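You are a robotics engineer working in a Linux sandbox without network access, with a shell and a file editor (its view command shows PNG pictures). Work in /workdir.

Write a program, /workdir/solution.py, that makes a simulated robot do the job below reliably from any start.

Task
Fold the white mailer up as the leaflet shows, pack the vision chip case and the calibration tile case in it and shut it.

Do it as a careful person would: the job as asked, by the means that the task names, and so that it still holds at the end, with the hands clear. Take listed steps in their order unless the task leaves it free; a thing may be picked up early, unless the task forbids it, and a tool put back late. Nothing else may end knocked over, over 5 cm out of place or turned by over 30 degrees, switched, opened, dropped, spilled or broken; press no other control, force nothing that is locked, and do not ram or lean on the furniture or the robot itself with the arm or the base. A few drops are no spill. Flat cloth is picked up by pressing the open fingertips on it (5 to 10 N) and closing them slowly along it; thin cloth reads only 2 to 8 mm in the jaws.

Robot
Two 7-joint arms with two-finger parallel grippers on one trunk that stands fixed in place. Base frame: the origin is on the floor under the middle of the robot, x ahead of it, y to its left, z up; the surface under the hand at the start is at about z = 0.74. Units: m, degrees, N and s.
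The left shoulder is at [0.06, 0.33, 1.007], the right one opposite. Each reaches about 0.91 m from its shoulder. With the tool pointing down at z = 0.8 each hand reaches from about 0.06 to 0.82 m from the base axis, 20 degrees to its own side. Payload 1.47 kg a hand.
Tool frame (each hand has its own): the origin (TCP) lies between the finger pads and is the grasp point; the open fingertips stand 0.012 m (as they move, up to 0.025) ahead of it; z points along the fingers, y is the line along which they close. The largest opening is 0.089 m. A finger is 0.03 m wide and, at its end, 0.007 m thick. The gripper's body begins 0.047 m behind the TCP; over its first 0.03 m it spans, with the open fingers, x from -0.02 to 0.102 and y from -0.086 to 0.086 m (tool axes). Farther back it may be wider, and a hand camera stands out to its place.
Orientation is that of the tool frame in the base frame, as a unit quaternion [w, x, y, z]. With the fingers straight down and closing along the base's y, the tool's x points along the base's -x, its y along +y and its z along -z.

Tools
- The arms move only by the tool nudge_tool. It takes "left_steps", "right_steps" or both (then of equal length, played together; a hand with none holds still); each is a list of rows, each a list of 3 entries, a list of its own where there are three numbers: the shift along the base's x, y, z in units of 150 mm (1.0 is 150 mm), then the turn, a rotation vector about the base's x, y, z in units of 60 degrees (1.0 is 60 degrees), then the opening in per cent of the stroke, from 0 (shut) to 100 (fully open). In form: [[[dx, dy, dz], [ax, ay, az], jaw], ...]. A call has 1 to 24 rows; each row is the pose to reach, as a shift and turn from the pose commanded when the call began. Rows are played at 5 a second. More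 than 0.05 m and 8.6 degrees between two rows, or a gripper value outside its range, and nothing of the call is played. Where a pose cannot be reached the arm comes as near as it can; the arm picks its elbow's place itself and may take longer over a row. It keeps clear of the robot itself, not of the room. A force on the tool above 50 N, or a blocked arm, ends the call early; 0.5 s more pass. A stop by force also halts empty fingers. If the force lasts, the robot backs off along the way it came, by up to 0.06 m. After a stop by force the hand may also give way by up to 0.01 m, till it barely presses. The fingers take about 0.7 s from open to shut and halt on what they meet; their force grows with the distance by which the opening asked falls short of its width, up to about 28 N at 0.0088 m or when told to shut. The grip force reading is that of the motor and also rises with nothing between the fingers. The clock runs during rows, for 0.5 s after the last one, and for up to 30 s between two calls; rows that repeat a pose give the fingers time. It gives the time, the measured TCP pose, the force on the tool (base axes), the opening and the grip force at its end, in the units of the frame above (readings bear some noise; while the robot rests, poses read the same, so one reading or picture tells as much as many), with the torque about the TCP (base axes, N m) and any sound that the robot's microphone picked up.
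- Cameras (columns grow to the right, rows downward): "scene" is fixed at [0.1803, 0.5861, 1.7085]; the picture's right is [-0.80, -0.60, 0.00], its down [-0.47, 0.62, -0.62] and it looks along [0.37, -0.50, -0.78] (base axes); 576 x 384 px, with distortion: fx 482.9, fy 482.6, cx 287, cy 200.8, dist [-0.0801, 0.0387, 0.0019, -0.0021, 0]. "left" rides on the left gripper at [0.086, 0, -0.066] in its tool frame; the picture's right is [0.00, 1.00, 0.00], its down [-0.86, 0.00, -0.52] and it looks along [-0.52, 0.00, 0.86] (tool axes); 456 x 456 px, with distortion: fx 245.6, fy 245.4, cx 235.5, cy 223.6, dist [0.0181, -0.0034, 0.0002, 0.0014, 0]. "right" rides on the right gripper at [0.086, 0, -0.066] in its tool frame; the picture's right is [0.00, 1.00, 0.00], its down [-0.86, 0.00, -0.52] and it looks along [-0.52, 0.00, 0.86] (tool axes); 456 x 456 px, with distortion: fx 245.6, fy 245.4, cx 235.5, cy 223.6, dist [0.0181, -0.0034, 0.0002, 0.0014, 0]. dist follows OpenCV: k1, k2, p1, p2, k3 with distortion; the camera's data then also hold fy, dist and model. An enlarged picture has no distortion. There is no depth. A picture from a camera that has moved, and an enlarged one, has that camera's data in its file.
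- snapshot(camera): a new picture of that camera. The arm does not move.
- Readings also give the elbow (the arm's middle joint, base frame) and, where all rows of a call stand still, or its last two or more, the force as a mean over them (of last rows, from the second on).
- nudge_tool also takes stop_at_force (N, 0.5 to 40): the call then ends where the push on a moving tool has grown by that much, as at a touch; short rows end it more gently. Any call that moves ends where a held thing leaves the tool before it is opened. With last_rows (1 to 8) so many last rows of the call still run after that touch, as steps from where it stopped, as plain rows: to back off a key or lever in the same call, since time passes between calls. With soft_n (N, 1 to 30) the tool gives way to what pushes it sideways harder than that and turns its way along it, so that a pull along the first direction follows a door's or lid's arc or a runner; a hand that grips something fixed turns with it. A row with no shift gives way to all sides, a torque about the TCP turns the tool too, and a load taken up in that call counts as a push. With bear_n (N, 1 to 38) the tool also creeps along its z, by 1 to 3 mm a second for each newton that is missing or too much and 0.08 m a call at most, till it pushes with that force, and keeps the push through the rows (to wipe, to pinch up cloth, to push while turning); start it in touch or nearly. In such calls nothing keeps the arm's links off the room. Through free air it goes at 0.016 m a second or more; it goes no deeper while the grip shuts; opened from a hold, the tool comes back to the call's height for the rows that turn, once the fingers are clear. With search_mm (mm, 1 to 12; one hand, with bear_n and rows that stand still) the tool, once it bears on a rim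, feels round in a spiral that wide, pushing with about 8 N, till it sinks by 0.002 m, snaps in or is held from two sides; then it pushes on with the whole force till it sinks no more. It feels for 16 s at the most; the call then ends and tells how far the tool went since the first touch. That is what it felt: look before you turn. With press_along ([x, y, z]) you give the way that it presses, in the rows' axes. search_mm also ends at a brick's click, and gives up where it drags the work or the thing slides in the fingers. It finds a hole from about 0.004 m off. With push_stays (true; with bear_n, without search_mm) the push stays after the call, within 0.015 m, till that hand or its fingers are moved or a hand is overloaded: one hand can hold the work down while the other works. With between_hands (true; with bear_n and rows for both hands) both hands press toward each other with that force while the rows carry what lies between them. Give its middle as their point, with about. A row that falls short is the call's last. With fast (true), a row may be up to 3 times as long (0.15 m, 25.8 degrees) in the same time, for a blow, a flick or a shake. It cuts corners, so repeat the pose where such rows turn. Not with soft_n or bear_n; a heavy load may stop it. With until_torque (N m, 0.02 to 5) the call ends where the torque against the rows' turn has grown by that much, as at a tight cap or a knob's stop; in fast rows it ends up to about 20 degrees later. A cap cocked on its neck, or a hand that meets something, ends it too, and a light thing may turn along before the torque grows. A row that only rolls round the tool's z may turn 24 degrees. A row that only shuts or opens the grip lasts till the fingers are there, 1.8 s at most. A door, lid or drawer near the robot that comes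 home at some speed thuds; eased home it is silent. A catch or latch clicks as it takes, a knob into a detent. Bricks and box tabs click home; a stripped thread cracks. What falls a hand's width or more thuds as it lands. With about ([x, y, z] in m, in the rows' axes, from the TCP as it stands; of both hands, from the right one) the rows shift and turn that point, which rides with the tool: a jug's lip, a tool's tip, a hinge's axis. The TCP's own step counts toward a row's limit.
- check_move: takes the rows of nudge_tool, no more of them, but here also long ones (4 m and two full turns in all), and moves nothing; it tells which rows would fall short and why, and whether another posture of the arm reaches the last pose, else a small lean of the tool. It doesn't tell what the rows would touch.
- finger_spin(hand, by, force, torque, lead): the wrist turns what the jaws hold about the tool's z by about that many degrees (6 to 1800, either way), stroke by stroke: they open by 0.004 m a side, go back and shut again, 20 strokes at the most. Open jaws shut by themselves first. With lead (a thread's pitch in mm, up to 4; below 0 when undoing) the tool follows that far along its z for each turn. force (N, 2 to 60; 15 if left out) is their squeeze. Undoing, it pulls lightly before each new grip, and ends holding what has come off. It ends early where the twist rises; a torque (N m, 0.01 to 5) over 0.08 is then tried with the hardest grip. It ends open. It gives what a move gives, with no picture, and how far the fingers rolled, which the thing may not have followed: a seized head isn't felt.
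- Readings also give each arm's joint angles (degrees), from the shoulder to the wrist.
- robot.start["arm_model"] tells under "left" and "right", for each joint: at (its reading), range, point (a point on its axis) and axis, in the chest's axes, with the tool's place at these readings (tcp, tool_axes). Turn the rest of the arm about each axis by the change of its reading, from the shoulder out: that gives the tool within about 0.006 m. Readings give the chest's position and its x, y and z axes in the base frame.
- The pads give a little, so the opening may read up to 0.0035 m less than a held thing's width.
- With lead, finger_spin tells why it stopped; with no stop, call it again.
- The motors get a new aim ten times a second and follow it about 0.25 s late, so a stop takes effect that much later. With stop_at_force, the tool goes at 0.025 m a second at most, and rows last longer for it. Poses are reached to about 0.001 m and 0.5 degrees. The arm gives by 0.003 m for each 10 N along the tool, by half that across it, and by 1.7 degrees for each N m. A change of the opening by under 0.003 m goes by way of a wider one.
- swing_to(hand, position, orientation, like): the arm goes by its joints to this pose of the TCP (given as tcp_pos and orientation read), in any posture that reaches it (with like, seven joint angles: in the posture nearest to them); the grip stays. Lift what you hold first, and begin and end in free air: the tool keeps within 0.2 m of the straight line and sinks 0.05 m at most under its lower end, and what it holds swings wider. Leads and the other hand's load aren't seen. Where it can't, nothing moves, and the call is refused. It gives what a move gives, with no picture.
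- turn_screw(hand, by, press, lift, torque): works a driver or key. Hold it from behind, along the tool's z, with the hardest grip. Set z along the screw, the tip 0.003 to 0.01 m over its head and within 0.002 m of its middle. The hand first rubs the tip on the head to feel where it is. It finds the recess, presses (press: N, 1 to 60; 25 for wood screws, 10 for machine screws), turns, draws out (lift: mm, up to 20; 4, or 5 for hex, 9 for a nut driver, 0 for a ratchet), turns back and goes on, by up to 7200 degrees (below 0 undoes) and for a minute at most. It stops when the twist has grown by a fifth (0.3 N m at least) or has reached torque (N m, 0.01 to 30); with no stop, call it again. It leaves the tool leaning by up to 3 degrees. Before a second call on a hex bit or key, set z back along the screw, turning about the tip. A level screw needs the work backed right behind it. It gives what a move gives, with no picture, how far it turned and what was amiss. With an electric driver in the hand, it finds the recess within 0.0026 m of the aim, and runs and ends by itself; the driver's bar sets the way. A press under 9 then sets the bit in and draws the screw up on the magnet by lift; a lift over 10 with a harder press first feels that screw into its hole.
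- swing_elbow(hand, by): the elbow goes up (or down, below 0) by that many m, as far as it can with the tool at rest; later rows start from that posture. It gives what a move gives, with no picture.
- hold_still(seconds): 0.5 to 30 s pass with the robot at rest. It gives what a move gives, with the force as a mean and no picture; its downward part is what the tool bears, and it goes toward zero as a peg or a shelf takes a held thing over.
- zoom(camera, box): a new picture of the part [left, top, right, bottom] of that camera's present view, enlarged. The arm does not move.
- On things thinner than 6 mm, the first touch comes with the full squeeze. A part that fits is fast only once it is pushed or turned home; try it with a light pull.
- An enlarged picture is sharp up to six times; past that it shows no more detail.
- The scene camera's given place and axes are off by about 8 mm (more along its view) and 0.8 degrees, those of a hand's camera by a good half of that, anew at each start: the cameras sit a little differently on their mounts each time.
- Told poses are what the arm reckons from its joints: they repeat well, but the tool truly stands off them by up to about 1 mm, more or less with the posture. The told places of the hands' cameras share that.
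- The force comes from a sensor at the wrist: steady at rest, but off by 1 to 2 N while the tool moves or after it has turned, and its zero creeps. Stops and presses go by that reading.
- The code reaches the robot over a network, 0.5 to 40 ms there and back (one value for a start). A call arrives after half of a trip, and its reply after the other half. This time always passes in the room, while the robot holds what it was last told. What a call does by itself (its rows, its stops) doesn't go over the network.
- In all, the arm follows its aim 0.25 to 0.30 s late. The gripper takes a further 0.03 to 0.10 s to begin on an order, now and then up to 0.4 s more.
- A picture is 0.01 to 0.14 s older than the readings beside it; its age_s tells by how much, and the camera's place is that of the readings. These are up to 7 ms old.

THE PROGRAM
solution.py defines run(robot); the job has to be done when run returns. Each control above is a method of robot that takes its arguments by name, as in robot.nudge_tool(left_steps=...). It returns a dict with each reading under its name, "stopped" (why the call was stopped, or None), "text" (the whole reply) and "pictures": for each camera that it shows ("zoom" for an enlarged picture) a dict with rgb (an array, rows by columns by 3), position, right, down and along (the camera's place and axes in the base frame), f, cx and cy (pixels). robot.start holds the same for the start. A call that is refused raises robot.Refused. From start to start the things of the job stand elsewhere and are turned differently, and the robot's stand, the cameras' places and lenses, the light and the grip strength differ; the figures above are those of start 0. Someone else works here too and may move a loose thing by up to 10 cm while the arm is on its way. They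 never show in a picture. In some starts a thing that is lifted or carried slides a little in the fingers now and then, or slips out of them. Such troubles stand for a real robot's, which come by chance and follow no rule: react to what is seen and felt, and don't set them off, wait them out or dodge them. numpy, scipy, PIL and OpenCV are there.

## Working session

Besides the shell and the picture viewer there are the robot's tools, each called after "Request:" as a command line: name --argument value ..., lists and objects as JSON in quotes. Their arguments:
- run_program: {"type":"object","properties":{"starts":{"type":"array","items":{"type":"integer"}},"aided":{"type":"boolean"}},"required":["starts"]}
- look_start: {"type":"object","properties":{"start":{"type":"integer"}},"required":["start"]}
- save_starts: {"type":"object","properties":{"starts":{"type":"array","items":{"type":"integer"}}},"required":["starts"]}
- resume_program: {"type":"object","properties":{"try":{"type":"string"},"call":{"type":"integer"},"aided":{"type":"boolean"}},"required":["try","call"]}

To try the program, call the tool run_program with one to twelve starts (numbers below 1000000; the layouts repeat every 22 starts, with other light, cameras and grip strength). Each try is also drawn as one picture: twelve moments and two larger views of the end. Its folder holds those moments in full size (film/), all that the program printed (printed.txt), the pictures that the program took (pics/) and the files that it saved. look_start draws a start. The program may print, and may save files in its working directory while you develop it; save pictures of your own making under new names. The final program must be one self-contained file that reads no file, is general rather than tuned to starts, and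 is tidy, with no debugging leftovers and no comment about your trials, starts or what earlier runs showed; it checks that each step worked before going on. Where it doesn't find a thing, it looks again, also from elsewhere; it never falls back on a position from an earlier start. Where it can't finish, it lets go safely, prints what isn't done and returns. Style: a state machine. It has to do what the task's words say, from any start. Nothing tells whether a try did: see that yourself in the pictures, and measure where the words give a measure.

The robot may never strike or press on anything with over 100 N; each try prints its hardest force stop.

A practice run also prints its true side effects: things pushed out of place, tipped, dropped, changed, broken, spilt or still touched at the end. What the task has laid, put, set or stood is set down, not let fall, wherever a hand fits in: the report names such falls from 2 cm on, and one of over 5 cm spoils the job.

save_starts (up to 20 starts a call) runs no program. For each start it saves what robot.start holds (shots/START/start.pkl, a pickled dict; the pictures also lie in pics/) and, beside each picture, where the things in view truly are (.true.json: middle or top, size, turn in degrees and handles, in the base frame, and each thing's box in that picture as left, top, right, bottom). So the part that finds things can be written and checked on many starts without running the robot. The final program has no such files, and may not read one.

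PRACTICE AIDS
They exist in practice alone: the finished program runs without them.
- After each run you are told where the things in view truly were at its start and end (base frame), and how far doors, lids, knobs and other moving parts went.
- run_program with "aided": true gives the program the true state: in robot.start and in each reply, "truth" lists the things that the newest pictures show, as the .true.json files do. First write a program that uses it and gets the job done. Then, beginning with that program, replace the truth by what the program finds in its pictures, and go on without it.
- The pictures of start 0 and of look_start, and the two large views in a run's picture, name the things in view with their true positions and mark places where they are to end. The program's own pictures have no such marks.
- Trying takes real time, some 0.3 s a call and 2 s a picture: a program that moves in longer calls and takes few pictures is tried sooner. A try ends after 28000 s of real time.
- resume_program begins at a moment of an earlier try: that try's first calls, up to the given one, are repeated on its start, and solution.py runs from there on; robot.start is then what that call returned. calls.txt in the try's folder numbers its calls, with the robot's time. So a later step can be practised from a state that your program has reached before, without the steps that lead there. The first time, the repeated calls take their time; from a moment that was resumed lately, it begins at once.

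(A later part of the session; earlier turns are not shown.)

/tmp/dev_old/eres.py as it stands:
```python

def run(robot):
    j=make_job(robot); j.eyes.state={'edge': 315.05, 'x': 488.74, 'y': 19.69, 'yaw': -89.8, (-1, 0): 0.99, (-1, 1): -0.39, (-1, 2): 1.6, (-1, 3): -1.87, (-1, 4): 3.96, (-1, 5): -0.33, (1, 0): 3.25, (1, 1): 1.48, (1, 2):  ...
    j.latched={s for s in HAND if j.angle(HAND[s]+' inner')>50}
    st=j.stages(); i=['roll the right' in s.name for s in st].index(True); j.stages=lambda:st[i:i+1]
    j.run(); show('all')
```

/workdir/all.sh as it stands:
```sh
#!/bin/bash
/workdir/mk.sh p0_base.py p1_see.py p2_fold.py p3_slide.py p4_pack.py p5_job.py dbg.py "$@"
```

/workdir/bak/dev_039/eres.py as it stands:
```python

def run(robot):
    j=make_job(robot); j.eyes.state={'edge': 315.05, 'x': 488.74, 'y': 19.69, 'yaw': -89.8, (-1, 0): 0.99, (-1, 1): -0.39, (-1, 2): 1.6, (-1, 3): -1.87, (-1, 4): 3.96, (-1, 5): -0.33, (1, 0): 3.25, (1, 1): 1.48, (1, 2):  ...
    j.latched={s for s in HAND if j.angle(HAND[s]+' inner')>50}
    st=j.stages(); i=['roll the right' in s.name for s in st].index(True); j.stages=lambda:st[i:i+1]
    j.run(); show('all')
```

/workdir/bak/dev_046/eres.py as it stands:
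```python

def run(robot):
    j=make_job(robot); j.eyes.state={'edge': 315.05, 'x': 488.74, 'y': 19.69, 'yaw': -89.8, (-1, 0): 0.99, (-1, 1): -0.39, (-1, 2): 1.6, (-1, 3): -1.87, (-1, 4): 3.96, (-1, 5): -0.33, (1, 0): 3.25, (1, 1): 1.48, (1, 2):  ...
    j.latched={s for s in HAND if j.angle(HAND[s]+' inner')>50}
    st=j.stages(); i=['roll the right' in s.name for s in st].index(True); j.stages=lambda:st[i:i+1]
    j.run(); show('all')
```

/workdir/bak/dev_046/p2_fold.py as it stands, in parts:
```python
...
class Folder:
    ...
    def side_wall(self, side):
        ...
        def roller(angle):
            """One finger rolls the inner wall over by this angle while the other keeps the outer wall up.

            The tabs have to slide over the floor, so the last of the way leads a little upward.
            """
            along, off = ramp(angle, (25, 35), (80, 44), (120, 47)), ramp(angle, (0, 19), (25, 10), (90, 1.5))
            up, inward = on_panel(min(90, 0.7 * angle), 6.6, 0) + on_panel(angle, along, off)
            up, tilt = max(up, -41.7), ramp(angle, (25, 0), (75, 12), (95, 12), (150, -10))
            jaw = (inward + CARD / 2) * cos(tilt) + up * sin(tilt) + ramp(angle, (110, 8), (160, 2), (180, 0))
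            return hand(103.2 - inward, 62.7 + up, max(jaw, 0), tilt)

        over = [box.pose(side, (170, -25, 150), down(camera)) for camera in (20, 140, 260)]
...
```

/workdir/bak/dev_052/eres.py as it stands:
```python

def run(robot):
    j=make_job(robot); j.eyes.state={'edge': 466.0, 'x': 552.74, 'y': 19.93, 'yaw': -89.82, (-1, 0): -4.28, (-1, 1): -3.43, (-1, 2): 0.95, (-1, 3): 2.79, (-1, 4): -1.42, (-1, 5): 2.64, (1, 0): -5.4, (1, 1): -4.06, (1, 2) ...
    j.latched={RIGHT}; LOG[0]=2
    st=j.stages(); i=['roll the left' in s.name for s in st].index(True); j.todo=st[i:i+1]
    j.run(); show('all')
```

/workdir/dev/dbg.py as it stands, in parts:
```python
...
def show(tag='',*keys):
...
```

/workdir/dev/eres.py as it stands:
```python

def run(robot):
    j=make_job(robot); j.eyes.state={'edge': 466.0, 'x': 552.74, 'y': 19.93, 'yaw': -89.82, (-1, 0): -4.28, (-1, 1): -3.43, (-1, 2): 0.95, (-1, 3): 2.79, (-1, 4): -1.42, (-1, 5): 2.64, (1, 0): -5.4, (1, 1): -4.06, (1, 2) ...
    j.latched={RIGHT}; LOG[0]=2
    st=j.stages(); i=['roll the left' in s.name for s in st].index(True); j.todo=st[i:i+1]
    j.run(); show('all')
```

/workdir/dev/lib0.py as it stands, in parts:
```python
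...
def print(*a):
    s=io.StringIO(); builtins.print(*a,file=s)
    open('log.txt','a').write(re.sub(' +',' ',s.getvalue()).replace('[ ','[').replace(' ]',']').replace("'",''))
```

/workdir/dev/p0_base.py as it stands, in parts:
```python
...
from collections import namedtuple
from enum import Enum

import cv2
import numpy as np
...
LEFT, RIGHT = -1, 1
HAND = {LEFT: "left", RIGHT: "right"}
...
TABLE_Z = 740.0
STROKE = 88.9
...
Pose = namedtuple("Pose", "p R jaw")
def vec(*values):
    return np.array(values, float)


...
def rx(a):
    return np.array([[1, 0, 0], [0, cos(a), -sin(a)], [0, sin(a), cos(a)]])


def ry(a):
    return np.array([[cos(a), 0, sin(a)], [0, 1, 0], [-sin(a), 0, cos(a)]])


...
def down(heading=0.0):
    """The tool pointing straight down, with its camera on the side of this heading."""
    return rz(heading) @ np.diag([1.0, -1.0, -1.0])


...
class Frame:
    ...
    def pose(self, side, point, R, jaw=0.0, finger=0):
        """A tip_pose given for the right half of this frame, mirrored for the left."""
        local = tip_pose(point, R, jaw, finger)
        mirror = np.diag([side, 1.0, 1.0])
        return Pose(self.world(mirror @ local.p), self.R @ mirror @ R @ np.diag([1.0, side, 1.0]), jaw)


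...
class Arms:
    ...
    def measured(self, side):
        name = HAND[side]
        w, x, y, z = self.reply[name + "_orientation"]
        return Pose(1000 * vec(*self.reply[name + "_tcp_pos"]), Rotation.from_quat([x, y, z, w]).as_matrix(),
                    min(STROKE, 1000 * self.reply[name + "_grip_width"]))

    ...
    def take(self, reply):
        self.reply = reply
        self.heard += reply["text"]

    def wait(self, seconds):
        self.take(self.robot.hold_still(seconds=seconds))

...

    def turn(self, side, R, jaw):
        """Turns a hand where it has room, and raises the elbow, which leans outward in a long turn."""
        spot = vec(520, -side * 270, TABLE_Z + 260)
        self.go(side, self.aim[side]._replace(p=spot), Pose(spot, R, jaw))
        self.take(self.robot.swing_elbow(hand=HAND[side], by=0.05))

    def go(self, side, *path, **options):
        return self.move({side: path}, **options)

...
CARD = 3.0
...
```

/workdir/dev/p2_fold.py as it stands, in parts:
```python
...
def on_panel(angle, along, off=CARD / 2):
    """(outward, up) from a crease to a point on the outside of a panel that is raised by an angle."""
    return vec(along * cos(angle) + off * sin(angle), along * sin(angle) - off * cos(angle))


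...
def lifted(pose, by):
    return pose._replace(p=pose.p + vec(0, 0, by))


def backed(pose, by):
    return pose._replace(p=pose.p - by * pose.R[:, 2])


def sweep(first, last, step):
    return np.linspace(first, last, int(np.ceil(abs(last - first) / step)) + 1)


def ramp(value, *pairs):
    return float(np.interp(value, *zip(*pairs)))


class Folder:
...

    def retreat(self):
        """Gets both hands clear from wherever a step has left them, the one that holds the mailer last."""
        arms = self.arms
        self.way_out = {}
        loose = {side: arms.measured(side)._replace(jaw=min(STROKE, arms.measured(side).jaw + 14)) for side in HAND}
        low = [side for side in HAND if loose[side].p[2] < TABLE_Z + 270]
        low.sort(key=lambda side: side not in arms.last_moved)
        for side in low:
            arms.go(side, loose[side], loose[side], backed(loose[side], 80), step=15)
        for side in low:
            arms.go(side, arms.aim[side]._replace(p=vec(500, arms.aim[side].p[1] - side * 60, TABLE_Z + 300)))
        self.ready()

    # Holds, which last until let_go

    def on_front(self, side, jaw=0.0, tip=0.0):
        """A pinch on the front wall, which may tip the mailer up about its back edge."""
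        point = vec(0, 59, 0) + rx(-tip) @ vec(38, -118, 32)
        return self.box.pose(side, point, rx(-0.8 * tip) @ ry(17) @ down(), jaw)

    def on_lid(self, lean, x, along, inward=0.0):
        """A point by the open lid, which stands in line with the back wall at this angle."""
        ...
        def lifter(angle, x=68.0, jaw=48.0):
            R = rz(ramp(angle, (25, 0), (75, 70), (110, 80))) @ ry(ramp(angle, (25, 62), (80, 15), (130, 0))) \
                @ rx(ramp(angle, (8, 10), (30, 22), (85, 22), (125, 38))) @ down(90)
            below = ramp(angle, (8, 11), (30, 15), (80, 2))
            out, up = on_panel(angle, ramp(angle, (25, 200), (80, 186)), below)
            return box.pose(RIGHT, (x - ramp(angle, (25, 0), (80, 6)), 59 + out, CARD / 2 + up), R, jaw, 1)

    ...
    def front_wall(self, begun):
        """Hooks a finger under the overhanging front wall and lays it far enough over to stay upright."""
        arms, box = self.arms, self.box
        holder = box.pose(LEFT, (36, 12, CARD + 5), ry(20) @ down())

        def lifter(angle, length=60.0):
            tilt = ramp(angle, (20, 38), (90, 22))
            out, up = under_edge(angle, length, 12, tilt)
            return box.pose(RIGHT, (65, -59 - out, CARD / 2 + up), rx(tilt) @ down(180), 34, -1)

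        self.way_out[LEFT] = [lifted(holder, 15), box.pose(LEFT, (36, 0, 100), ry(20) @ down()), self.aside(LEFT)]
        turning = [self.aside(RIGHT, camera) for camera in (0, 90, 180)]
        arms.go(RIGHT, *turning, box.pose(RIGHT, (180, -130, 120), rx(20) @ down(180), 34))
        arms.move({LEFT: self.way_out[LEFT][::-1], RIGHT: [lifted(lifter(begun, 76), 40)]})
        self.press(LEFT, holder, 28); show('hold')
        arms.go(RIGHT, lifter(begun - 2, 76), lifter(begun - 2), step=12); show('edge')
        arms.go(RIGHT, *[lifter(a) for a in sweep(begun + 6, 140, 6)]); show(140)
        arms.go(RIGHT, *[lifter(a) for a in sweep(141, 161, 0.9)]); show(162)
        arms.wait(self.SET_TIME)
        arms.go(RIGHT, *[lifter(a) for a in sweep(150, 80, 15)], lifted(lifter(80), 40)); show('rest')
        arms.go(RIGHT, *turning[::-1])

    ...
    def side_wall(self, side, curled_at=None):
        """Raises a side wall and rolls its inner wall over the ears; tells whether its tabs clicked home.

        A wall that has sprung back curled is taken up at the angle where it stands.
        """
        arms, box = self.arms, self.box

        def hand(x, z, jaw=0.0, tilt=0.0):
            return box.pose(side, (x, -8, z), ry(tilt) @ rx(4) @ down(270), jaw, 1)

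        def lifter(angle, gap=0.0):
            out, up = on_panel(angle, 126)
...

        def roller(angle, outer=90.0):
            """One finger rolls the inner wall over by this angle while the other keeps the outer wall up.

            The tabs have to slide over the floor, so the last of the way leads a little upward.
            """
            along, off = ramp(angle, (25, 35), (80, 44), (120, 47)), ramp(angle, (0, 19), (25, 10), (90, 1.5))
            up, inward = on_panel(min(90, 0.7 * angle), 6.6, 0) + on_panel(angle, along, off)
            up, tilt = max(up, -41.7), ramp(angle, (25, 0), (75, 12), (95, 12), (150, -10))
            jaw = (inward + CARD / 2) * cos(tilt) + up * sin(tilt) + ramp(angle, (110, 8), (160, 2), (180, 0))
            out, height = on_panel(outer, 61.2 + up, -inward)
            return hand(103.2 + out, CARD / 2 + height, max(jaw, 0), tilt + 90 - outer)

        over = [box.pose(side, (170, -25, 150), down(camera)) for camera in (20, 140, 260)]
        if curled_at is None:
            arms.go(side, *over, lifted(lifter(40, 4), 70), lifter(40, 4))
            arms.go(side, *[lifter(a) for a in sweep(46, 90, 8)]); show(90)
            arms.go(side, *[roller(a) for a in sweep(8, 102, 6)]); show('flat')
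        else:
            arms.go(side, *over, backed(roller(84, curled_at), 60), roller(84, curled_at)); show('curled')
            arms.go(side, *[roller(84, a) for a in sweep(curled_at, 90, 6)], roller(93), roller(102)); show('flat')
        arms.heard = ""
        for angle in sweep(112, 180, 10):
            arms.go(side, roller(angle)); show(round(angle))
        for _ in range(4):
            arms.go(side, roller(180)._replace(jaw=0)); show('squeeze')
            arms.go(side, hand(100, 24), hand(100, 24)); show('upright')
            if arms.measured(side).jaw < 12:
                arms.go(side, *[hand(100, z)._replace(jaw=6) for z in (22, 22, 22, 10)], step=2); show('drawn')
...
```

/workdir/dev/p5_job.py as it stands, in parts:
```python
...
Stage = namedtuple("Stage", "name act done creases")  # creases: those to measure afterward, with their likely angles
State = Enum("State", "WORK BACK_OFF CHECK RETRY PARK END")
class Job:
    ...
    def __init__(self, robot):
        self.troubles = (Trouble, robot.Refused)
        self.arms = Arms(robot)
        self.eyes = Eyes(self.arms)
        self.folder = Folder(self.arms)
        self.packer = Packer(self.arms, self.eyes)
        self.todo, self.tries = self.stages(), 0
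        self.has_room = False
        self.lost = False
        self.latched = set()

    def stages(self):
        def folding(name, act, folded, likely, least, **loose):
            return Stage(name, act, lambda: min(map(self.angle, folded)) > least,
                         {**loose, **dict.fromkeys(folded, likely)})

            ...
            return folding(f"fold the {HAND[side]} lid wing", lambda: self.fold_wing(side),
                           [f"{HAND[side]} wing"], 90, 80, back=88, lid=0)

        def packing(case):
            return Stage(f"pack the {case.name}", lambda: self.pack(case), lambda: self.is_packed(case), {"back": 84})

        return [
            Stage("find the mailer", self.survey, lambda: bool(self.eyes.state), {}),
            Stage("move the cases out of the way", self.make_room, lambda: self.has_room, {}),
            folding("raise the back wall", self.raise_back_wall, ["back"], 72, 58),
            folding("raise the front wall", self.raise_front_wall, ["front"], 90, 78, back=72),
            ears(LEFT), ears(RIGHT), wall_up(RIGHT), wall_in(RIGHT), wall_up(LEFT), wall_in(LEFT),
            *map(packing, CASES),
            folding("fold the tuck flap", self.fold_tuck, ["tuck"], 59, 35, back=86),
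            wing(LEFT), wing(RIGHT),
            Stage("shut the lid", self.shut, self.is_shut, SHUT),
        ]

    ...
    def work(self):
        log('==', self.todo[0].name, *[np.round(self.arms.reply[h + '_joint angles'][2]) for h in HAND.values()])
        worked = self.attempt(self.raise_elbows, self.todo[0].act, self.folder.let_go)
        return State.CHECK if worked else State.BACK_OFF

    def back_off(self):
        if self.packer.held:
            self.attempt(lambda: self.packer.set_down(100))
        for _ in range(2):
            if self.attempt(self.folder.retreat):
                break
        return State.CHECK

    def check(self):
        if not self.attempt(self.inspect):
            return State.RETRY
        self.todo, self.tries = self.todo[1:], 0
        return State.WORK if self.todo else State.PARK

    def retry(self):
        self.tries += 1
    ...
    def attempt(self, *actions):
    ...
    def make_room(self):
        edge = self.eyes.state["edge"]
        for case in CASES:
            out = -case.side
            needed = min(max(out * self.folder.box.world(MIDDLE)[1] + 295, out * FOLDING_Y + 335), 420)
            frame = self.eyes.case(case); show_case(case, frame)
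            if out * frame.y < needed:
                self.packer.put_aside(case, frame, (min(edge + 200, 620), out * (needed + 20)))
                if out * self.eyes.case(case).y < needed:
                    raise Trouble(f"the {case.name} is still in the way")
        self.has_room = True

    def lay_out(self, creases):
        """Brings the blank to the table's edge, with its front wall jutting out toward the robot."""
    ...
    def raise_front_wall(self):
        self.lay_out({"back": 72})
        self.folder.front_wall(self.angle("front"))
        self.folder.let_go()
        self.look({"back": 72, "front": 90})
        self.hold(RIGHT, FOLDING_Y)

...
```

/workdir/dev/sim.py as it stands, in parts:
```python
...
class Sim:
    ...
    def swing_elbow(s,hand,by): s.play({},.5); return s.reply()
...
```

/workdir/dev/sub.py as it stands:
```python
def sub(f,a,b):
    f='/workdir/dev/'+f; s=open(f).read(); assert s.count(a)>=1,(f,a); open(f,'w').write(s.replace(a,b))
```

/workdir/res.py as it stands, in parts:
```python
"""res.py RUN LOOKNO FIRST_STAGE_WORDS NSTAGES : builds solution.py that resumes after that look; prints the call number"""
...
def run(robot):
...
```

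```bash
cd /workdir; python3 - <<'E'
for r in ('052_start24','052_start49'):
    for l in open(f'runs/{r}/joints.txt'):
        t=eval(l)
        if (r[-1]=='4' and (339<t[0]<352 or 415<t[0]<431)) : print(t[0],[round(a) for a in t[3]],t[4])
E
cat /tmp/j.py | head -60; sed -n 1,60p dev/sim.py
```

```text
339.9 [11, -2, -2, 134, 27, 48, 81] [0.103, -0.324, 1.302]
344.5 [16, 6, 1, 138, -2, 32, -161] [0.1379, -0.306, 1.293]
346.4 [23, 7, 7, 127, -4, 43, -148] [0.138, -0.291, 1.292]
350.3 [27, 14, 4, 129, 10, 28, -157] [0.169, -0.2709, 1.278]
351.5 [30, 16, 2, 128, 4, 30, -151] [0.173, -0.263, 1.274]
416.3 [17, -2, -8, 134, 27, 48, 81] [0.1031, -0.3239, 1.301]
422.8 [94, -21, -76, 138, -10, 40, -147] [0.1181, -0.4191, 1.2851]
424.5 [89, -24, -70, 137, -12, 44, -145] [0.1071, -0.432, 1.2829]
426.1 [87, -25, -66, 137, -13, 46, -144] [0.1021, -0.436, 1.2821]
430.2 [87, -25, -66, 137, -13, 46, -144] [0.1021, -0.436, 1.2821]
exec(open('/workdir/dev/loc.py').read())
L={15:(440,18,-93,317,(693,212,-129),(658,-230,-127)),18:(666,-4,129,465,(657,337,-90),(827,-324,167)),8:(570,41,-92,446,(654,415,53),(701,-238,135)),13:(614,-94,119,358,(743,283,0),(454,-493,20))}[int(sys.argv[1])]
import os; os.chdir("/workdir/runs/loc"); LOG[0]=2
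T0=time.time(); r=SIM.Sim(x=L[0],y=L[1],yaw=L[2],edge=L[3],cases={c.name:(c.size,p) for c,p in zip(CASES,L[4:])})
if len(sys.argv)<3: show=lambda *a:None
try: run(r)
finally: end(r)
"""My own rough MuJoCo stand-in (from measurements), for designing motions."""
import sys,pickle,time,numpy as np,mujoco,cv2
sys.path.insert(0,'/workdir/dev')
from p0_base import *
from scipy.spatial import ConvexHull
ARM=pickle.load(open('/workdir/shots/0/start.pkl','rb'))['arm_model']
S=lambda a:' '.join(f'{x:.6g}' for x in np.ravel(a))
def wq(R): q=Rotation.from_matrix(R).as_quat(); return [q[3],q[0],q[1],q[2]]
def rot(a,t):
    K=np.array([[0,-a[2],a[1]],[a[2],0,-a[0]],[-a[1],a[0],0]]); return np.eye(3)+np.sin(t)*K+(1-np.cos(t))*K@K
for a in ARM.values():
    a['P']=np.array(a['point'])+[0,0,1.007]; a['A']=np.array(a['axis']); a['A']/=np.linalg.norm(a['A'],axis=1)[:,None]
    a['T']=np.array(a['tcp'])+[0,0,1.007]; a['R']=Rotation.from_matrix(np.array(a['tool_axes']).T).as_matrix(); a['q0']=np.radians(a['at']); a['lim']=np.radians(a['range'])
def fk(h,q):
    a=ARM[h];R=np.eye(3);t=np.zeros(3);P=[];A=[]
    for i in range(7):
        p=R@a['P'][i]+t;ax=R@a['A'][i];P.append(p);A.append(ax);r=rot(ax,q[i]-a['q0'][i]);R=r@R;t=r@(t-p)+p
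    T=R@a['T']+t;P=np.array(P);A=np.array(A)
    return T,R@a['R'],np.vstack([np.cross(A,T-P).T,A.T]),P
def ik(h,q,p,R,n=12):
    q=q.copy();lim=ARM[h]['lim']
    for i in range(n):
        T,Q,J,_=fk(h,q); e=np.r_[p-T,Rotation.from_matrix(R@Q.T).as_rotvec()]
        if i>2 and np.linalg.norm(e)<2e-5: break
        Ji=J.T@np.linalg.inv(J@J.T+np.eye(6)*(1e-5+1e-2*min(1,np.linalg.norm(e))))
        dq=Ji@e
        if i<3: dq+=(np.eye(7)-Ji@J)@(-q*[0,0,.02,0,.04,0,0]+[0,0,0,0,0,.5*max(0,.7-q[5]),-.3*(q[6]-np.clip(q[6],-2.5,2.5))])
        q=np.clip(q+dq/max(1,abs(dq).max()/.3),lim[:,0],lim[:,1])
    return q,np.linalg.norm(e)
TN={'front':'front wall','back':'back wall','lid':'lid','tuck':'tuck flap'}
for s_ in ('left','right'):
    for k,v in {'front ear':'front ear','back ear':'back ear','outer':'outer wall','top':'wall top','inner':'inner wall','wing':'lid wing'}.items(): TN[f'{s_} {k}']=f'{s_} {v}'
WID={'front':201,'back':201,'lid':185,'tuck':174,'ear':56,'outer':118,'top':112,'inner':112,'wing':105}
TAB=.2335
def build(edge,yc,cases):
    A=[];W=[];EQ=[];ACT=[]
    def mesh(n,v): A.append(f'<mesh name="{n}" vertex="{S(np.array(v)/1000)}"/>')
    mesh('palm',[(x,y*s,z) for z,xs,y in ((-46,(-15,24),36),(-54,(-21,29),50),(-105,(-31,36),49),(-152,(-37,37),36)) for x in xs for s in (1,-1)])
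    for s in (1,-1): mesh(f'fin{s}',[(x*t,y*s,24.3-z) for x,y,z in ((13,1,1),(13,6.3,1.5),(15,6.3,4),(8,12.8,9),(15,1,39),(15,6.3,39),(9,31,58),(9,20,66),(9,5,48)) for t in (1,-1)])
    ys=np.linspace(0,44.45,20); pc=np.polyfit(ys/1000,(tip_reach(2*ys)-24.3)/1000,4)[::-1]
    for h,a in ARM.items():
        ct=2 if h=='left' else 4; c=f'contype="{ct}" conaffinity="{7-ct}"'; x=''
        for i in range(7):
            kp=[700,600,600,500,400,400,35][i]
            x+=f'<body name="{h}{i}" gravcomp="1"><inertial pos="{S(a["P"][i])}" mass=".3" diaginertia=".002 .002 .002"/><joint name="{h}{i}" pos="{S(a["P"][i])}" axis="{S(a["A"][i])}" ref="{a["q0"][i]}" armature="{kp*.001}" damping="{kp*.07}"/>'
            ACT.append(f'<position name="{h}{i}" joint="{h}{i}" kp="{kp}"/>')
            if i in (1,3,5): x+=f'<geom name="{h} arm{i}" type="capsule" size=".043" fromto="{S(a["P"][i])} {S(a["P"][i+1] if i<5 else a["P"][6]+a["R"][:,2]*-.097)}" {c} rgba=".7 .8 1 1"/>'
        x+=f'''<body name="{h}tool" pos="{S(a["T"])}" quat="{S(wq(a["R"]))}" gravcomp="1"><site name="{h}tcp"/><inertial pos="0 0 -.1" mass=".5" diaginertia=".002 .002 .002"/>
        <geom name="{h} palm" type="mesh" mesh="palm" {c} rgba=".7 .8 1 1"/><geom name="{h} wrist" type="cylinder" size=".038 .04" pos="0 0 -.19" {c} rgba=".7 .8 1 1"/>
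        <geom name="{h} box" type="box" size=".014 .017 .02" pos="-.04 0 -.098" {c} rgba=".3 .3 .3 1"/>
        <geom name="{h} cam" type="box" size=".014 .016 .012" pos=".091 0 -.078" euler="0 -.54 0" {c} rgba=".6 .2 .2 1"/>
        <geom name="{h} mount" type="box" size=".028 .008 .004" pos=".058 0 -.10" euler="0 -.54 0" {c} rgba=".3 .3 .3 1"/>'''
        for s in (1,-1):
            x+=f'''<body name="{h}f{s}" gravcomp="1"><inertial pos="0 0 0" mass=".05" diaginertia="1e-5 1e-5 1e-5"/><joint name="{h}y{s}" type="slide" axis="0 {s} 0" range="0 .04445" limited="true" damping="60" armature="1"/><joint name="{h}z{s}" type="slide" axis="0 0 1" armature="2"/>
            <geom name="{h} pad{s}" type="box" size=".015 .002 .0195" pos="0 {.002*s} .0048" {c} friction=".85" rgba=".2 .5 .2 1"/><geom name="{h} fin{s}" type="mesh" mesh="fin{s}" {c} friction=".6" rgba=".3 .3 .3 1"/>
            <geom name="{h} link{s}" type="box" size=".007 .012 .008" pos="0 {.035*s} -.044" {c} rgba=".3 .3 .3 1"/></body>'''
            EQ.append(f'<joint joint1="{h}z{s}" joint2="{h}y{s}" polycoef="{S(pc)}" solref=".004 1" solimp=".99 .999 .001"/>')
        EQ.append(f'<joint joint1="{h}y1" joint2="{h}y-1" solref=".004 1" solimp=".99 .999 .001"/>')
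        ACT.append(f'<position name="{h}g" joint="{h}y1" kp="12700" forcerange="-56 56" forcelimited="true"/>')
        W.append(x+'</body>'*8)
```

View /workdir/runs/052_start24/film.png

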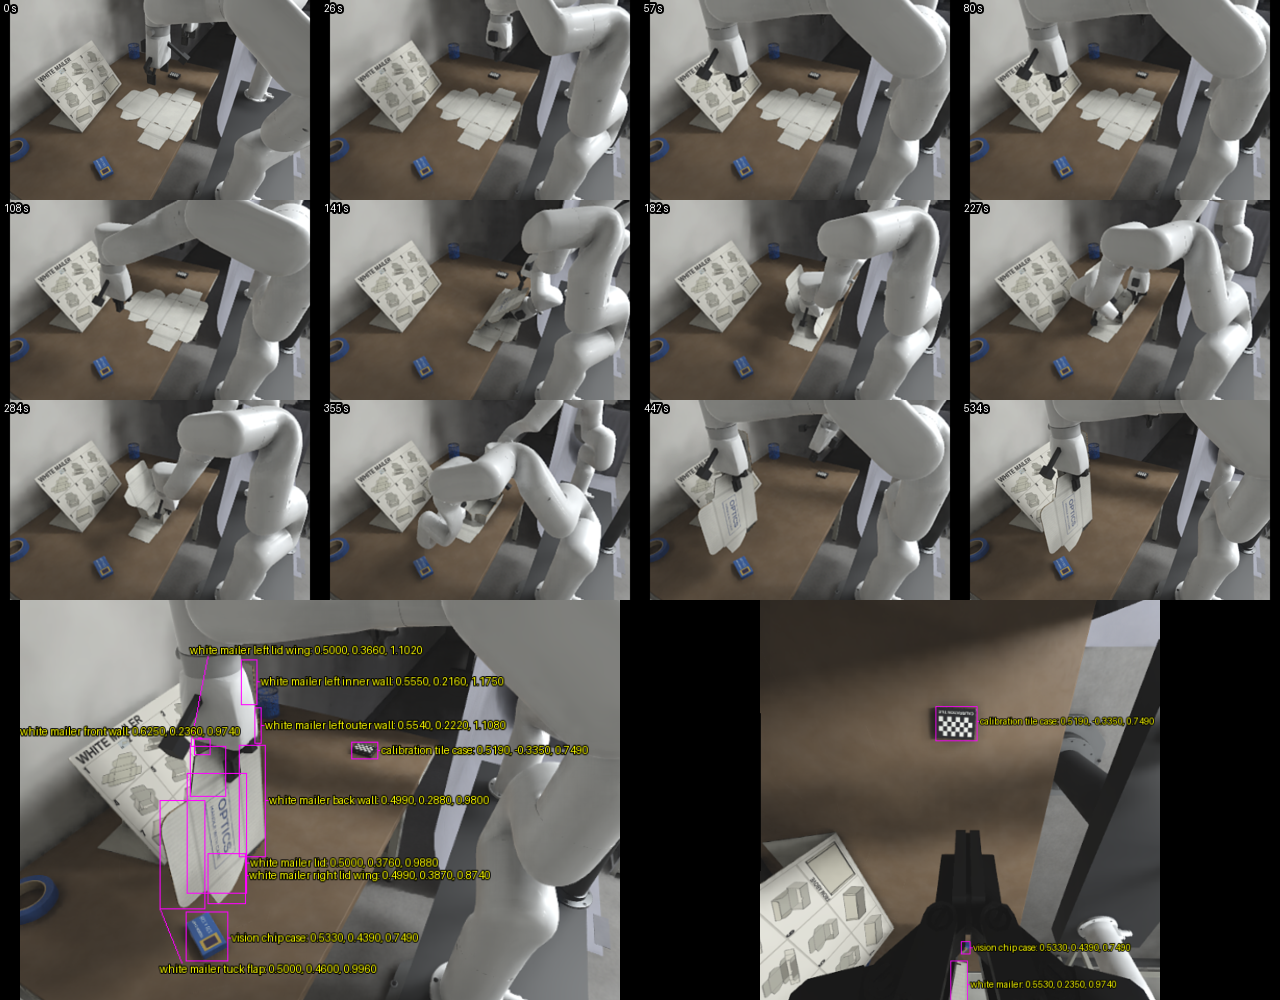

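```bash
cd /workdir; python3 - <<'E'
exec(open('/workdir/dev/sub.py').read())
sub('p0_base.py',"from enum import Enum\n","from enum import Enum\nfrom functools import partial\n")
sub('p0_base.py','''    def turn(self, side, R, jaw):''','''    def raise_elbow(self, side):
        self.take(self.robot.swing_elbow(hand=HAND[side], by=0.05))

    def turn(self, side, R, jaw):''')
sub('p0_base.py','''Pose(spot, R, jaw))
        self.take(self.robot.swing_elbow(hand=HAND[side], by=0.05))''','''Pose(spot, R, jaw))
        self.raise_elbow(side)''')
s=open('dev/p2_fold.py').read()
a=s.index('    def retreat(self):'); b=s.index('    # Holds, which last')
sub('p2_fold.py',s[a:b],'''    def withdraw(self, side, way):
        """Opens a hand a little and draws it away (backed or lifted) from wherever a step has left it."""
        self.way_out.pop(side, None)
        here = self.arms.measured(side)
        if here.p[2] < TABLE_Z + 270:
            loose = here._replace(jaw=min(STROKE, here.jaw + 14))
            self.arms.go(side, loose, loose, way(loose, 80), step=15)

    def rise(self, side):
        """Takes a hand up and outward, over the height of the open lid."""
        here = self.arms.measured(side)
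        if here.p[2] < TABLE_Z + 290:
            self.arms.go(side, here._replace(p=vec(500, np.clip(here.p[1] - side * 60, -330, 330), TABLE_Z + 300)))

''')
sub('p2_fold.py','''        self.way_out[LEFT] = [lifted(holder, 15), box''','''        first = 0.85 * begun - 2
        self.way_out[LEFT] = [lifted(holder, 15), box''')
sub('p2_fold.py',"lifted(lifter(begun, 76), 40)","lifted(lifter(first, 76), 42)")
sub('p2_fold.py',"lifter(begun - 2, 76), lifter(begun - 2), step=12","lifter(first, 76), lifter(first), step=12")
sub('p2_fold.py','''sweep(begun + 6, 140, 6)]); show(140)
        arms.go(RIGHT, *[lifter(a) for a in sweep(141, 161, 0.9)]); show(162)
        arms.wait(self.SET_TIME)
''','''sweep(first + 8, 140, 6)]); show(140)
        for angle in (145, 149, *sweep(152, 161, 1.5)):  # one by one, as the ears now bear on the side walls
            arms.go(RIGHT, lifter(angle))
        arms.wait(self.SET_TIME); show(162)
''')
sub('p2_fold.py','''        def hand(x, z, jaw=0.0, tilt=0.0):
            return box.pose(side, (x, -8, z), ry(tilt) @ rx(4) @ down(270), jaw, 1)
''','''        def hand(x, z, jaw=0.0, tilt=0.0, finger=1):
            return box.pose(side, (x, -8, z), ry(tilt) @ rx(4) @ down(270), jaw, finger)
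''')
sub('p2_fold.py','''        def roller(angle, outer=90.0):''','''        def astride(angle, gap=0.0):
            out, up = on_panel(angle, 61.2)
            return hand(103.2 + out + gap, up - 6, 84, ramp(angle, (50, 0), (90, 12)), -1)

        def roller(angle):''')
sub('p2_fold.py','''            out, height = on_panel(outer, 61.2 + up, -inward)
            return hand(103.2 + out, CARD / 2 + height, max(jaw, 0), tilt + 90 - outer)
''','''            return hand(103.2 - inward, 62.7 + up, max(jaw, 0), tilt)
''')
sub('p2_fold.py','''backed(roller(84, curled_at), 60), roller(84, curled_at)); show('curled')
            arms.go(side, *[roller(84, a) for a in sweep(curled_at, 90, 6)], roller(93), roller(102)); show('flat')''',
'''lifted(astride(curled_at, 11), 70), astride(curled_at, 11)); show('curled')
            arms.go(side, *[astride(a) for a in sweep(curled_at, 90, 6)]); show('astride')
            arms.go(side, roller(84), roller(84), roller(93), roller(102)); show('flat')''')
sub('p2_fold.py',"A wall that has sprung back curled is taken up at the angle where it stands.","A wall that has sprung back curled is taken between the open fingers at the angle where it stands.")
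s=open('dev/p5_job.py').read()
a=s.index('    def back_off(self):'); b=s.index('    def check(self):')
sub('p5_job.py',s[a:b],'''    def back_off(self):
        """Gets both hands clear, the one that holds the mailer last; a move that fails does not hold up the next."""
        arms, folder = self.arms, self.folder
        hands = sorted(HAND, key=lambda side: side not in arms.last_moved)
        if self.packer.held:
            self.attempt(partial(self.packer.set_down, 100))
        for side in hands:
            if not self.attempt(partial(folder.withdraw, side, backed)):
                self.attempt(partial(arms.raise_elbow, side), partial(folder.withdraw, side, lifted))
        for side in hands:
            self.attempt(partial(folder.rise, side))
        self.attempt(folder.ready)
        return State.CHECK

''')
sub('p5_job.py',"        self.has_room = False\n","        self.ran_through = False\n")
sub('p5_job.py',"        self.has_room = True\n","")
sub('p5_job.py',"lambda: self.has_room","lambda: self.ran_through")
sub('p5_job.py','''        worked = self.attempt(self.raise_elbows, self.todo[0].act, self.folder.let_go)
        return State.CHECK if worked else''','''        self.ran_through = self.attempt(self.raise_elbows, self.todo[0].act, self.folder.let_go)
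        return State.CHECK if self.ran_through else''')
sub('p5_job.py','''            folding("raise the front wall", self.raise_front_wall, ["front"], 90, 78, back=72),
''','''            Stage("raise the front wall", self.raise_front_wall,
                  lambda: self.ran_through and self.angle("front") > 84, {"back": 72, "front": 90}),
''')
sub('p5_job.py','''        self.lay_out({"back": 72})
''','''        if self.angle("front") < 45:
            self.lay_out({"back": 72})
''')
E
python3 res.py 052_start24 11 "roll the right" 1; sed -i "s/^    j.latched=.*/    j.latched=set(); LOG[0]=2; j.TRIES=1/" dev/eres.py; ./all.sh eres.py
```

```text
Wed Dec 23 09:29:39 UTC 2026
call 196
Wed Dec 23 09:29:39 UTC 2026
```

Request:
resume_program --try "052_start24" --call 196 --aided true

```text
start 24: the program ran to its end; ended at 480 s after 42 calls; force stops 1, the hardest at 50 N; side effects: none; picture: runs/056_start24/film.png
truly, at the start (base frame, m): white mailer middle [0.432, 0.032, 0.741], turned -91.0 degrees; vision chip case middle [0.533, 0.439, 0.749], turned -28.0 degrees; white mailer inside top [0.436, 0.032, 0.743], turned -91.0 degrees; calibration tile case middle [0.56, -0.304, 0.749], turned -4.0 degrees; white mailer left outer wall middle [0.435, 0.166, 0.741], turned to -0.0 degrees (shut 90.0, open 0.0); white mailer left wall top middle [0.435, 0.2, 0.741], turned to 0.0 degrees (shut 90.0, open 0.0); white mailer left inner wall middle [0.436, 0.233, 0.741], turned to 0.0 degrees (shut 90.0, open 0.0); white mailer left front ear middle [0.346, 0.16, 0.741], turned to -0.0 degrees (shut 90.0, open 0.0); white mailer right inner wall middle [0.428, -0.169, 0.741], turned to 0.0 degrees (shut 90.0, open 0.0); white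 mailer right wall top middle [0.429, -0.136, 0.741], turned to 0.0 degrees (shut 90.0, open 0.0); white mailer left back ear middle [0.523, 0.157, 0.741], turned to 0.0 degrees (shut 90.0, open 0.0); white mailer right outer wall middle [0.43, -0.102, 0.741], turned to -0.0 degrees (shut 90.0, open 0.0); white mailer right back ear middle [0.518, -0.096, 0.741], turned to 0.0 degrees (shut 90.0, open 0.0); white mailer right front ear middle [0.342, -0.092, 0.741], turned to -0.0 degrees (shut 90.0, open 0.0); white mailer front wall middle [0.343, 0.034, 0.741], turned to 0.0 degrees (shut 90.0, open 0.0); white mailer back wall middle [0.522, 0.031, 0.741], turned to -0.0 degrees (shut 90.0, open 0.0)
truly, at the end (base frame, m): white mailer middle [0.477, 0.014, 0.741], turned -90.0 degrees; vision chip case middle [0.533, 0.439, 0.749], turned -28.0 degrees; white mailer inside top [0.481, 0.014, 0.743], turned -90.0 degrees; calibration tile case middle [0.519, -0.335, 0.749], turned -3.0 degrees; white mailer left lid wing middle [0.566, 0.128, 0.857], turned to 0.4 degrees (shut 90.0, open 0.0); white mailer right lid wing middle [0.567, -0.101, 0.857], turned to 0.0 degrees (shut 90.0, open 0.0); white mailer right wall top middle [0.477, -0.129, 0.792], turned to 29.9 degrees (shut 90.0, open 0.0); white mailer right inner wall middle [0.477, -0.103, 0.809], turned to 72.7 degrees (shut 90.0, open 0.0); white mailer tuck flap middle [0.587, 0.014, 0.938], turned to 0.2 degrees (shut 90.0, open 0.0); white mailer left inner wall middle [0.476, 0.215, 0.742], turned to -0.0 degrees (shut 90.0, open 0.0); white mailer left wall top middle [0.477, 0.181, 0.742], turned to -0.0 degrees (shut 90.0, open 0.0); white mailer left back ear middle [0.519, 0.118, 0.777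], turned to 79.5 degrees (shut 90.0, open 0.0); white mailer left front ear middle [0.438, 0.115, 0.775], turned to 87.7 degrees (shut 90.0, open 0.0); white mailer left outer wall middle [0.477, 0.148, 0.742], turned to 0.5 degrees (shut 90.0, open 0.0); white mailer right outer wall middle [0.477, -0.109, 0.765], turned to 50.5 degrees (shut 90.0, open 0.0); white mailer right back ear middle [0.519, -0.09, 0.777], turned to 80.9 degrees (shut 90.0, open 0.0)
truly, parts that move: white mailer left outer wall turns from 90 (shut) to 0 (open) degrees: -0 at the start, -0 to 2.3 on the way, 0.5 at the end; white mailer left wall top turns from 90 (shut) to 0 (open) degrees: 0 at the start, 0 to 0 on the way, -0 at the end; white mailer left inner wall turns from 90 (shut) to 0 (open) degrees: 0 at the start, -0.1 to 0 on the way, -0 at the end; white mailer left front ear turns from 90 (shut) to 0 (open) degrees: -0 at the start, -5.4 to 162.5 on the way, 87.7 at the end; white mailer right inner wall turns from 90 (shut) to 0 (open) degrees: 0 at the start, 0 to 123.4 on the way, 72.7 at the end; white mailer right wall top turns from 90 (shut) to 0 (open) degrees: 0 at the start, 0 to 72.5 on the way, 29.9 at the end; white mailer left back ear turns from 90 (shut) to 0 (open) degrees: 0 at the start, 0 to 141.6 on the way, 79.5 at the end; white mailer right outer wall turns from 90 (shut) to 0 (open) degrees: -0 at the start, -0 to 90.5 on the way, 50.5 at the end
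d one]
151 432.2 l[-75 60 80]w3 F[-1 -1.8 10.5] r[89 -5 26]w42 F[1 -0.2 2.9] @478,13,-90 rfe=92 ri=108 ro=90 rt=39
161 432.9 l[-75 60 80]w3 F[-1.7 -1.2 10.5] r[93 -4 26]w35 F[2 -0.4 5.4] @478,14,-90 ri=112 rt=41
170 434.1 l[-75 60 80]w3 F[-1.7 -0.9 9.5] r[96 -4 26]w29 F[0.9 -0.8 5.9] @478,14,-90 ri=117 rt=44
180 435.4 l[-75 60 80]w3 F[-1.9 -1.2 10.2] r[100 -3 24]w20 F[2 -0.1 5] @478,14,-90 rfe=90 ri=123 rt=49
squeeze 437.0 l[-75 60 80]w3 F[-2.3 -1.2 10.1] r[103 -4 24]w16 F[5.2 -0.5 6] @478,14,-90 front=81 rt=56
upright 438.1 l[-75 60 80]w3 F[-3.4 -0.8 10.2] r[100 -4 24]w9 F[3.6 -0.3 2.5] @478,15,-90 ri=121 rt=58
drawn 440.4 l[-75 60 80]w3 F[-3.4 -0.4 9.7] r[99 -2 17]w9 F[6.7 -3.1 16.6] @478,15,-90 ri=120 rt=60
squeeze 441.3 l[-78 59 81]w3 F[-6.6 -1.4 11.3] r[102 -1 23]w13 F[3.6 1 2.5] @478,16,-91 tilt2 lo=2
upright 442.4 l[-77 60 81]w3 F[-4.1 -0.9 11.1] r[99 -2 21]w10 F[2.1 1.9 1.4] @477,15,-91 tilt1 lid=6
drawn 444.8 l[-75 60 80]w3 F[-2.6 -1.2 10.4] r[100 -1 17]w9 F[7.6 -3.3 15.4] @477,16,-91 
squeeze 445.8 l[-79 59 81]w3 F[-6.6 -1.7 11.6] r[101 -1 23]w12 F[3.7 0.9 2] @477,15,-91 tilt2 
upright 446.9 l[-77 61 80]w3 F[-3.6 -0.6 10] r[99 -1 21]w10 F[3.3 2.6 1.7] @476,15,-91 tilt1 
drawn 449.2 l[-76 59 80]w3 F[-2.9 -1.2 10.2] r[100 -1 17]w9 F[7.4 -3.4 15.3] @477,16,-91 
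squeeze 450.1 l[-78 60 81]w3 F[-7.2 -1.5 10.6] r[101 -0 23]w13 F[4.4 1.4 1.7] @477,16,-91 tilt2 
upright 451.2 l[-76 61 80]w3 F[-4.4 -1 10.1] r[100 -2 21]w10 F[2.5 1.9 1.8] @476,16,-91 tilt1 
drawn 453.6 l[-76 59 80]w3 F[-3.9 -2.3 11.2] r[100 -1 16]w10 F[8.7 -4.4 16.1] @477,16,-91 
open 455.6 l[-75 61 80]w3 F[-1.7 -1.1 10.8] r[95 -4 77] F[-0.3 0.7 2.1] @477,14,-90 back=88 rbe=85 ri=76 ro=54 rt=31
 press [0 0 -3] [-2.9 1.2 7.1]
 press [-0.9 0.4 -6] [-1.9 1.8 10.5]
 press [-1.4 0.9 -9] [-2 1.7 14.5]
 press [-2 1.4 -11.8] [-2.2 2.8 17.4]
 press [-2.6 2.2 -13.7] [-2.2 3.3 19.6]
home 459.9 l[-75 61 80]w3 F[-1.5 -0.4 9.9] r[86 -3 66] F[-3.5 -1.5 21.5] @477,14,-90 rfe=103 ri=83 ro=59 rt=33
rest 464.6 l[-75 61 80]w3 F[-2.1 -1.1 10.8] r[212 -5 130] F[-0.3 -0.1 0.2] @477,14,-90 ri=73 ro=50 rt=30
 look12 473.6 [473.6 13.1 -90.1] err [-3.4 -0.9 -0.1] mis0.006 back=75/74 ro=46/50 rt=87/30 ri=90/73
Trying to roll the right inner wall in: it is not done yet
TROUBLE it is not done yet
Not done: roll the right inner wall in.
all 479.6 l[-316 24 320] F[-2 0.6 0.8] r[345 23 320] F[-0.2 0 -0.1] @477,14,-90 back=74? front=79? lbe=80 lfe=88 li=-0 lo=0 lt=-0 lw=0 lid=1? rbe=81 rfe=90? ri=73 ro=50 rt=30 rw=0 tuck=0
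```

```bash
cd /workdir; head -c 2500 runs/056_start24/printed.txt; python3 res.py 052_start24 7 "raise the front" 5; sed -i 's/j.has_room=True; //' dev/eres.py res.py
```

```text
== roll the right inner wall in -14.0 -8.0
pinch 414.7 l[-76 78 78]w3 F[-0.1 -0.1 0.1] r[208 -1 130] F[-0.4 -0.3 -0.1] @481,14,-90 back=75 lbe=80 lfe=88 rbe=81? rfe=90? ri=71 ro=51 rt=37
hold 416.4 l[-76 58 80]w3 F[-1.7 -0.9 11] r[208 1 130] F[-0.6 -0.3 0.1] @479,14,-90 back=90 lid=4
curled 421.1 l[-76 59 80]w3 F[-1.4 -0.8 10.6] r[111 -5 37]w84 F[0 0.5 1.2] @478,14,-90 rbe=86
astride 423.4 l[-76 59 80]w3 F[-2 -0.8 9.9] r[62 -5 63]w85 F[2.4 -0.4 1.5] @478,14,-90 front=79 rbe=90 ro=90
flat 425.5 l[-76 59 80]w3 F[-2.8 -0.5 10.7] r[79 -5 52]w60 F[0.6 0.9 1.2] @478,15,-90 ro=85
112 426.7 l[-76 58 80]w3 F[-2.9 -0.8 10.5] r[80 -4 46]w60 F[1 1 1.6] @478,16,-91 ri=85 rt=26
122 428.0 l[-76 59 80]w3 F[-2.6 -0.4 10.3] r[81 -5 41]w58 F[0.8 1 3.3] @478,15,-90 ri=101 rt=17
131 428.8 l[-76 59 80]w3 F[-2.6 -0.6 10.6] r[81 -5 39]w56 F[-0.6 -0.3 7.7] @478,15,-90 rfe=93 ri=113 ro=87 rt=7
141 429.6 l[-75 59 80]w3 F[-1.5 -0.5 10.1] r[85 -5 32]w53 F[-2.7 2.1 1.6] @478,15,-90 rfe=89 ri=122
 ! 431.0 [stopped in row 1 (right hand): the held thing left the tool; the commanded pose is now the measured one]
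151 432.2 l[-75 60 80]w3 F[-1 -1.8 10.5] r[89 -5 26]w42 F[1 -0.2 2.9] @478,13,-90 rfe=92 ri=108 ro=90 rt=39
161 432.9 l[-75 60 80]w3 F[-1.7 -1.2 10.5] r[93 -4 26]w35 F[2 -0.4 5.4] @478,14,-90 ri=112 rt=41
170 434.1 l[-75 60 80]w3 F[-1.7 -0.9 9.5] r[96 -4 26]w29 F[0.9 -0.8 5.9] @478,14,-90 ri=117 rt=44
180 435.4 l[-75 60 80]w3 F[-1.9 -1.2 10.2] r[100 -3 24]w20 F[2 -0.1 5] @478,14,-90 rfe=90 ri=123 rt=49
squeeze 437.0 l[-75 60 80]w3 F[-2.3 -1.2 10.1] r[103 -4 24]w16 F[5.2 -0.5 6] @478,14,-90 front=81 rt=56
upright 438.1 l[-75 60 80]w3 F[-3.4 -0.8 10.2] r[100 -4 24]w9 F[3.6 -0.3 2.5] @478,15,-90 ri=121 rt=58
drawn 440.4 l[-75 60 80]w3 F[-3.4 -0.4 9.7] r[99 -2 17]w9 F[6.7 -3.1 16.6] @478,15,-90 ri=120 rt=60
squeeze 441.3 l[-78 59 81]w3 F[-6.6 -1.4 11.3] r[102 -1 23]w13 F[3.6 1 2.5] @478,16,-91 tilt2 lo=2
upright 442.4 l[-77 60 81]w3 F[-4.1 -0.9 11.1] r[99 -2 21]w10 F[2.1 1.9 1.4] @477,15,-91 tilt1 lid=6
drawn 444.8 l[-75 60 80]w3 F[-2.6 -1.2 10.4] r[100 -1 17]w9 F[7.6 -3.3 15.4] @477,16,-91 
squeeze 445.8 l[-79 59 81]w3 F[-6.6 -1.7 11.6] r[101 -1 23]w12 F[3.7 0.9 2] @477,15,-91 tilt2 
upright 446.9 l[-77 61 80]w3 F[-3.6 -0.6 10] r[99 -1 21]w10 F[3.3 2.6 1.7] @476,15,-91 tilt1 
drawn 449.2 l[-76 59 80]w3 F[-2.9 -1.2 10.2] r[100 -1 17]w9 F[7.4 -3.4 15.3] @477,16,-91 
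squeeze 450.1 l[-78 60 81]w3 F[-7.2 -1.5 10.6] r[101 -0 23]w13 F[4.4 1.4 1.7] @477,16,-91 tilt2 
upright 451.2 l[-76 61 80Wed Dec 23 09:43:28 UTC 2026
call 95
```

Request:
resume_program --try "052_start24" --call 95 --aided true

```text
start 24: the program ran to its end; ended at 459 s after 123 calls; force stops 1, the hardest at 50 N; side effects: none; picture: runs/057_start24/film.png
truly, at the start (base frame, m): white mailer middle [0.432, 0.032, 0.741], turned -91.0 degrees; vision chip case middle [0.533, 0.439, 0.749], turned -28.0 degrees; white mailer inside top [0.436, 0.032, 0.743], turned -91.0 degrees; calibration tile case middle [0.56, -0.304, 0.749], turned -4.0 degrees; white mailer left outer wall middle [0.435, 0.166, 0.741], turned to -0.0 degrees (shut 90.0, open 0.0); white mailer left wall top middle [0.435, 0.2, 0.741], turned to 0.0 degrees (shut 90.0, open 0.0); white mailer left inner wall middle [0.436, 0.233, 0.741], turned to 0.0 degrees (shut 90.0, open 0.0); white mailer left front ear middle [0.346, 0.16, 0.741], turned to -0.0 degrees (shut 90.0, open 0.0); white mailer right inner wall middle [0.428, -0.169, 0.741], turned to 0.0 degrees (shut 90.0, open 0.0); white mailer right wall top middle [0.429, -0.136, 0.741], turned to 0.0 degrees (shut 90.0, open 0.0); white mailer left back ear middle [0.523, 0.157, 0.741], turned to 0.0 degrees (shut 90.0, open 0.0); white mailer right outer wall middle [0.43, -0.102, 0.741], turned to -0.0 degrees (shut 90.0, open 0.0); white mailer right back ear middle [0.518, -0.096, 0.741], turned to 0.0 degrees (shut 90.0, open 0.0); white mailer right front ear middle [0.342, -0.092, 0.741], turned to -0.0 degrees (shut 90.0, open 0.0); white mailer front wall middle [0.343, 0.034, 0.741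], turned to 0.0 degrees (shut 90.0, open 0.0); white mailer back wall middle [0.522, 0.031, 0.741], turned to -0.0 degrees (shut 90.0, open 0.0)
truly, at the end (base frame, m): white mailer middle [0.486, 0.016, 0.741], turned -90.0 degrees; vision chip case middle [0.533, 0.439, 0.749], turned -28.0 degrees; white mailer inside top [0.49, 0.016, 0.743], turned -90.0 degrees; calibration tile case middle [0.519, -0.335, 0.749], turned -3.0 degrees; white mailer left lid wing middle [0.543, 0.131, 0.861], turned to 0.4 degrees (shut 90.0, open 0.0); white mailer right lid wing middle [0.544, -0.098, 0.861], turned to 0.0 degrees (shut 90.0, open 0.0); white mailer tuck flap middle [0.542, 0.017, 0.944], turned to 0.2 degrees (shut 90.0, open 0.0); white mailer left inner wall middle [0.485, 0.218, 0.742], turned to -0.1 degrees (shut 90.0, open 0.0); white mailer left wall top middle [0.485, 0.184, 0.742], turned to -0.1 degrees (shut 90.0, open 0.0); white mailer right wall top middle [0.486, -0.084, 0.802], turned to 93.5 degrees (shut 90.0, open 0.0); white mailer left back ear middle [0.518, 0.121, 0.771], turned to 80.7 degrees (shut 90.0, open 0.0); white mailer left front ear middle [0.451, 0.116, 0.772], turned to 90.9 degrees (shut 90.0, open 0.0); white mailer left outer wall middle [0.485, 0.15, 0.742], turned to 0.5 degrees (shut 90.0, open 0.0); white mailer lid middle [0.544, 0.017, 0.86], turned to 1.1 degrees (shut 90.0, open 0.0); white mailer right outer wall middle [0.486, -0.087, 0.772], turned to 89.6 degrees (shut 90.0, open 0.0); white mailer right inner wall middle [0.486, -0.08, 0.772], turned to 85.9 degrees (shut 90.0, open 0.0)
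truly, parts that move: white mailer left outer wall turns from 90 (shut) to 0 (open) degrees: -0 at the start, -0 to 0.8 on the way, 0.5 at the end; white mailer left wall top turns from 90 (shut) to 0 (open) degrees: 0 at the start, -0.1 to 0 on the way, -0.1 at the end; white mailer left inner wall turns from 90 (shut) to 0 (open) degrees: 0 at the start, -0.1 to 0 on the way, -0.1 at the end; white mailer left front ear turns from 90 (shut) to 0 (open) degrees: -0 at the start, -28 to 160.8 on the way, 90.9 at the end; white mailer right inner wall turns from 90 (shut) to 0 (open) degrees: 0 at the start, -0.1 to 108.8 on the way, 85.9 at the end; white mailer right wall top turns from 90 (shut) to 0 (open) degrees: 0 at the start, -0.2 to 99.3 on the way, 93.5 at the end; white mailer left back ear turns from 90 (shut) to 0 (open) degrees: 0 at the start, 0 to 144.3 on the way, 80.7 at the end; white mailer right outer wall turns from 90 (shut) to 0 (open) degrees: -0 at the start, -0 to 90.4 on the way, 89.6 at the end
The mailer is folded, packed and shut.
```

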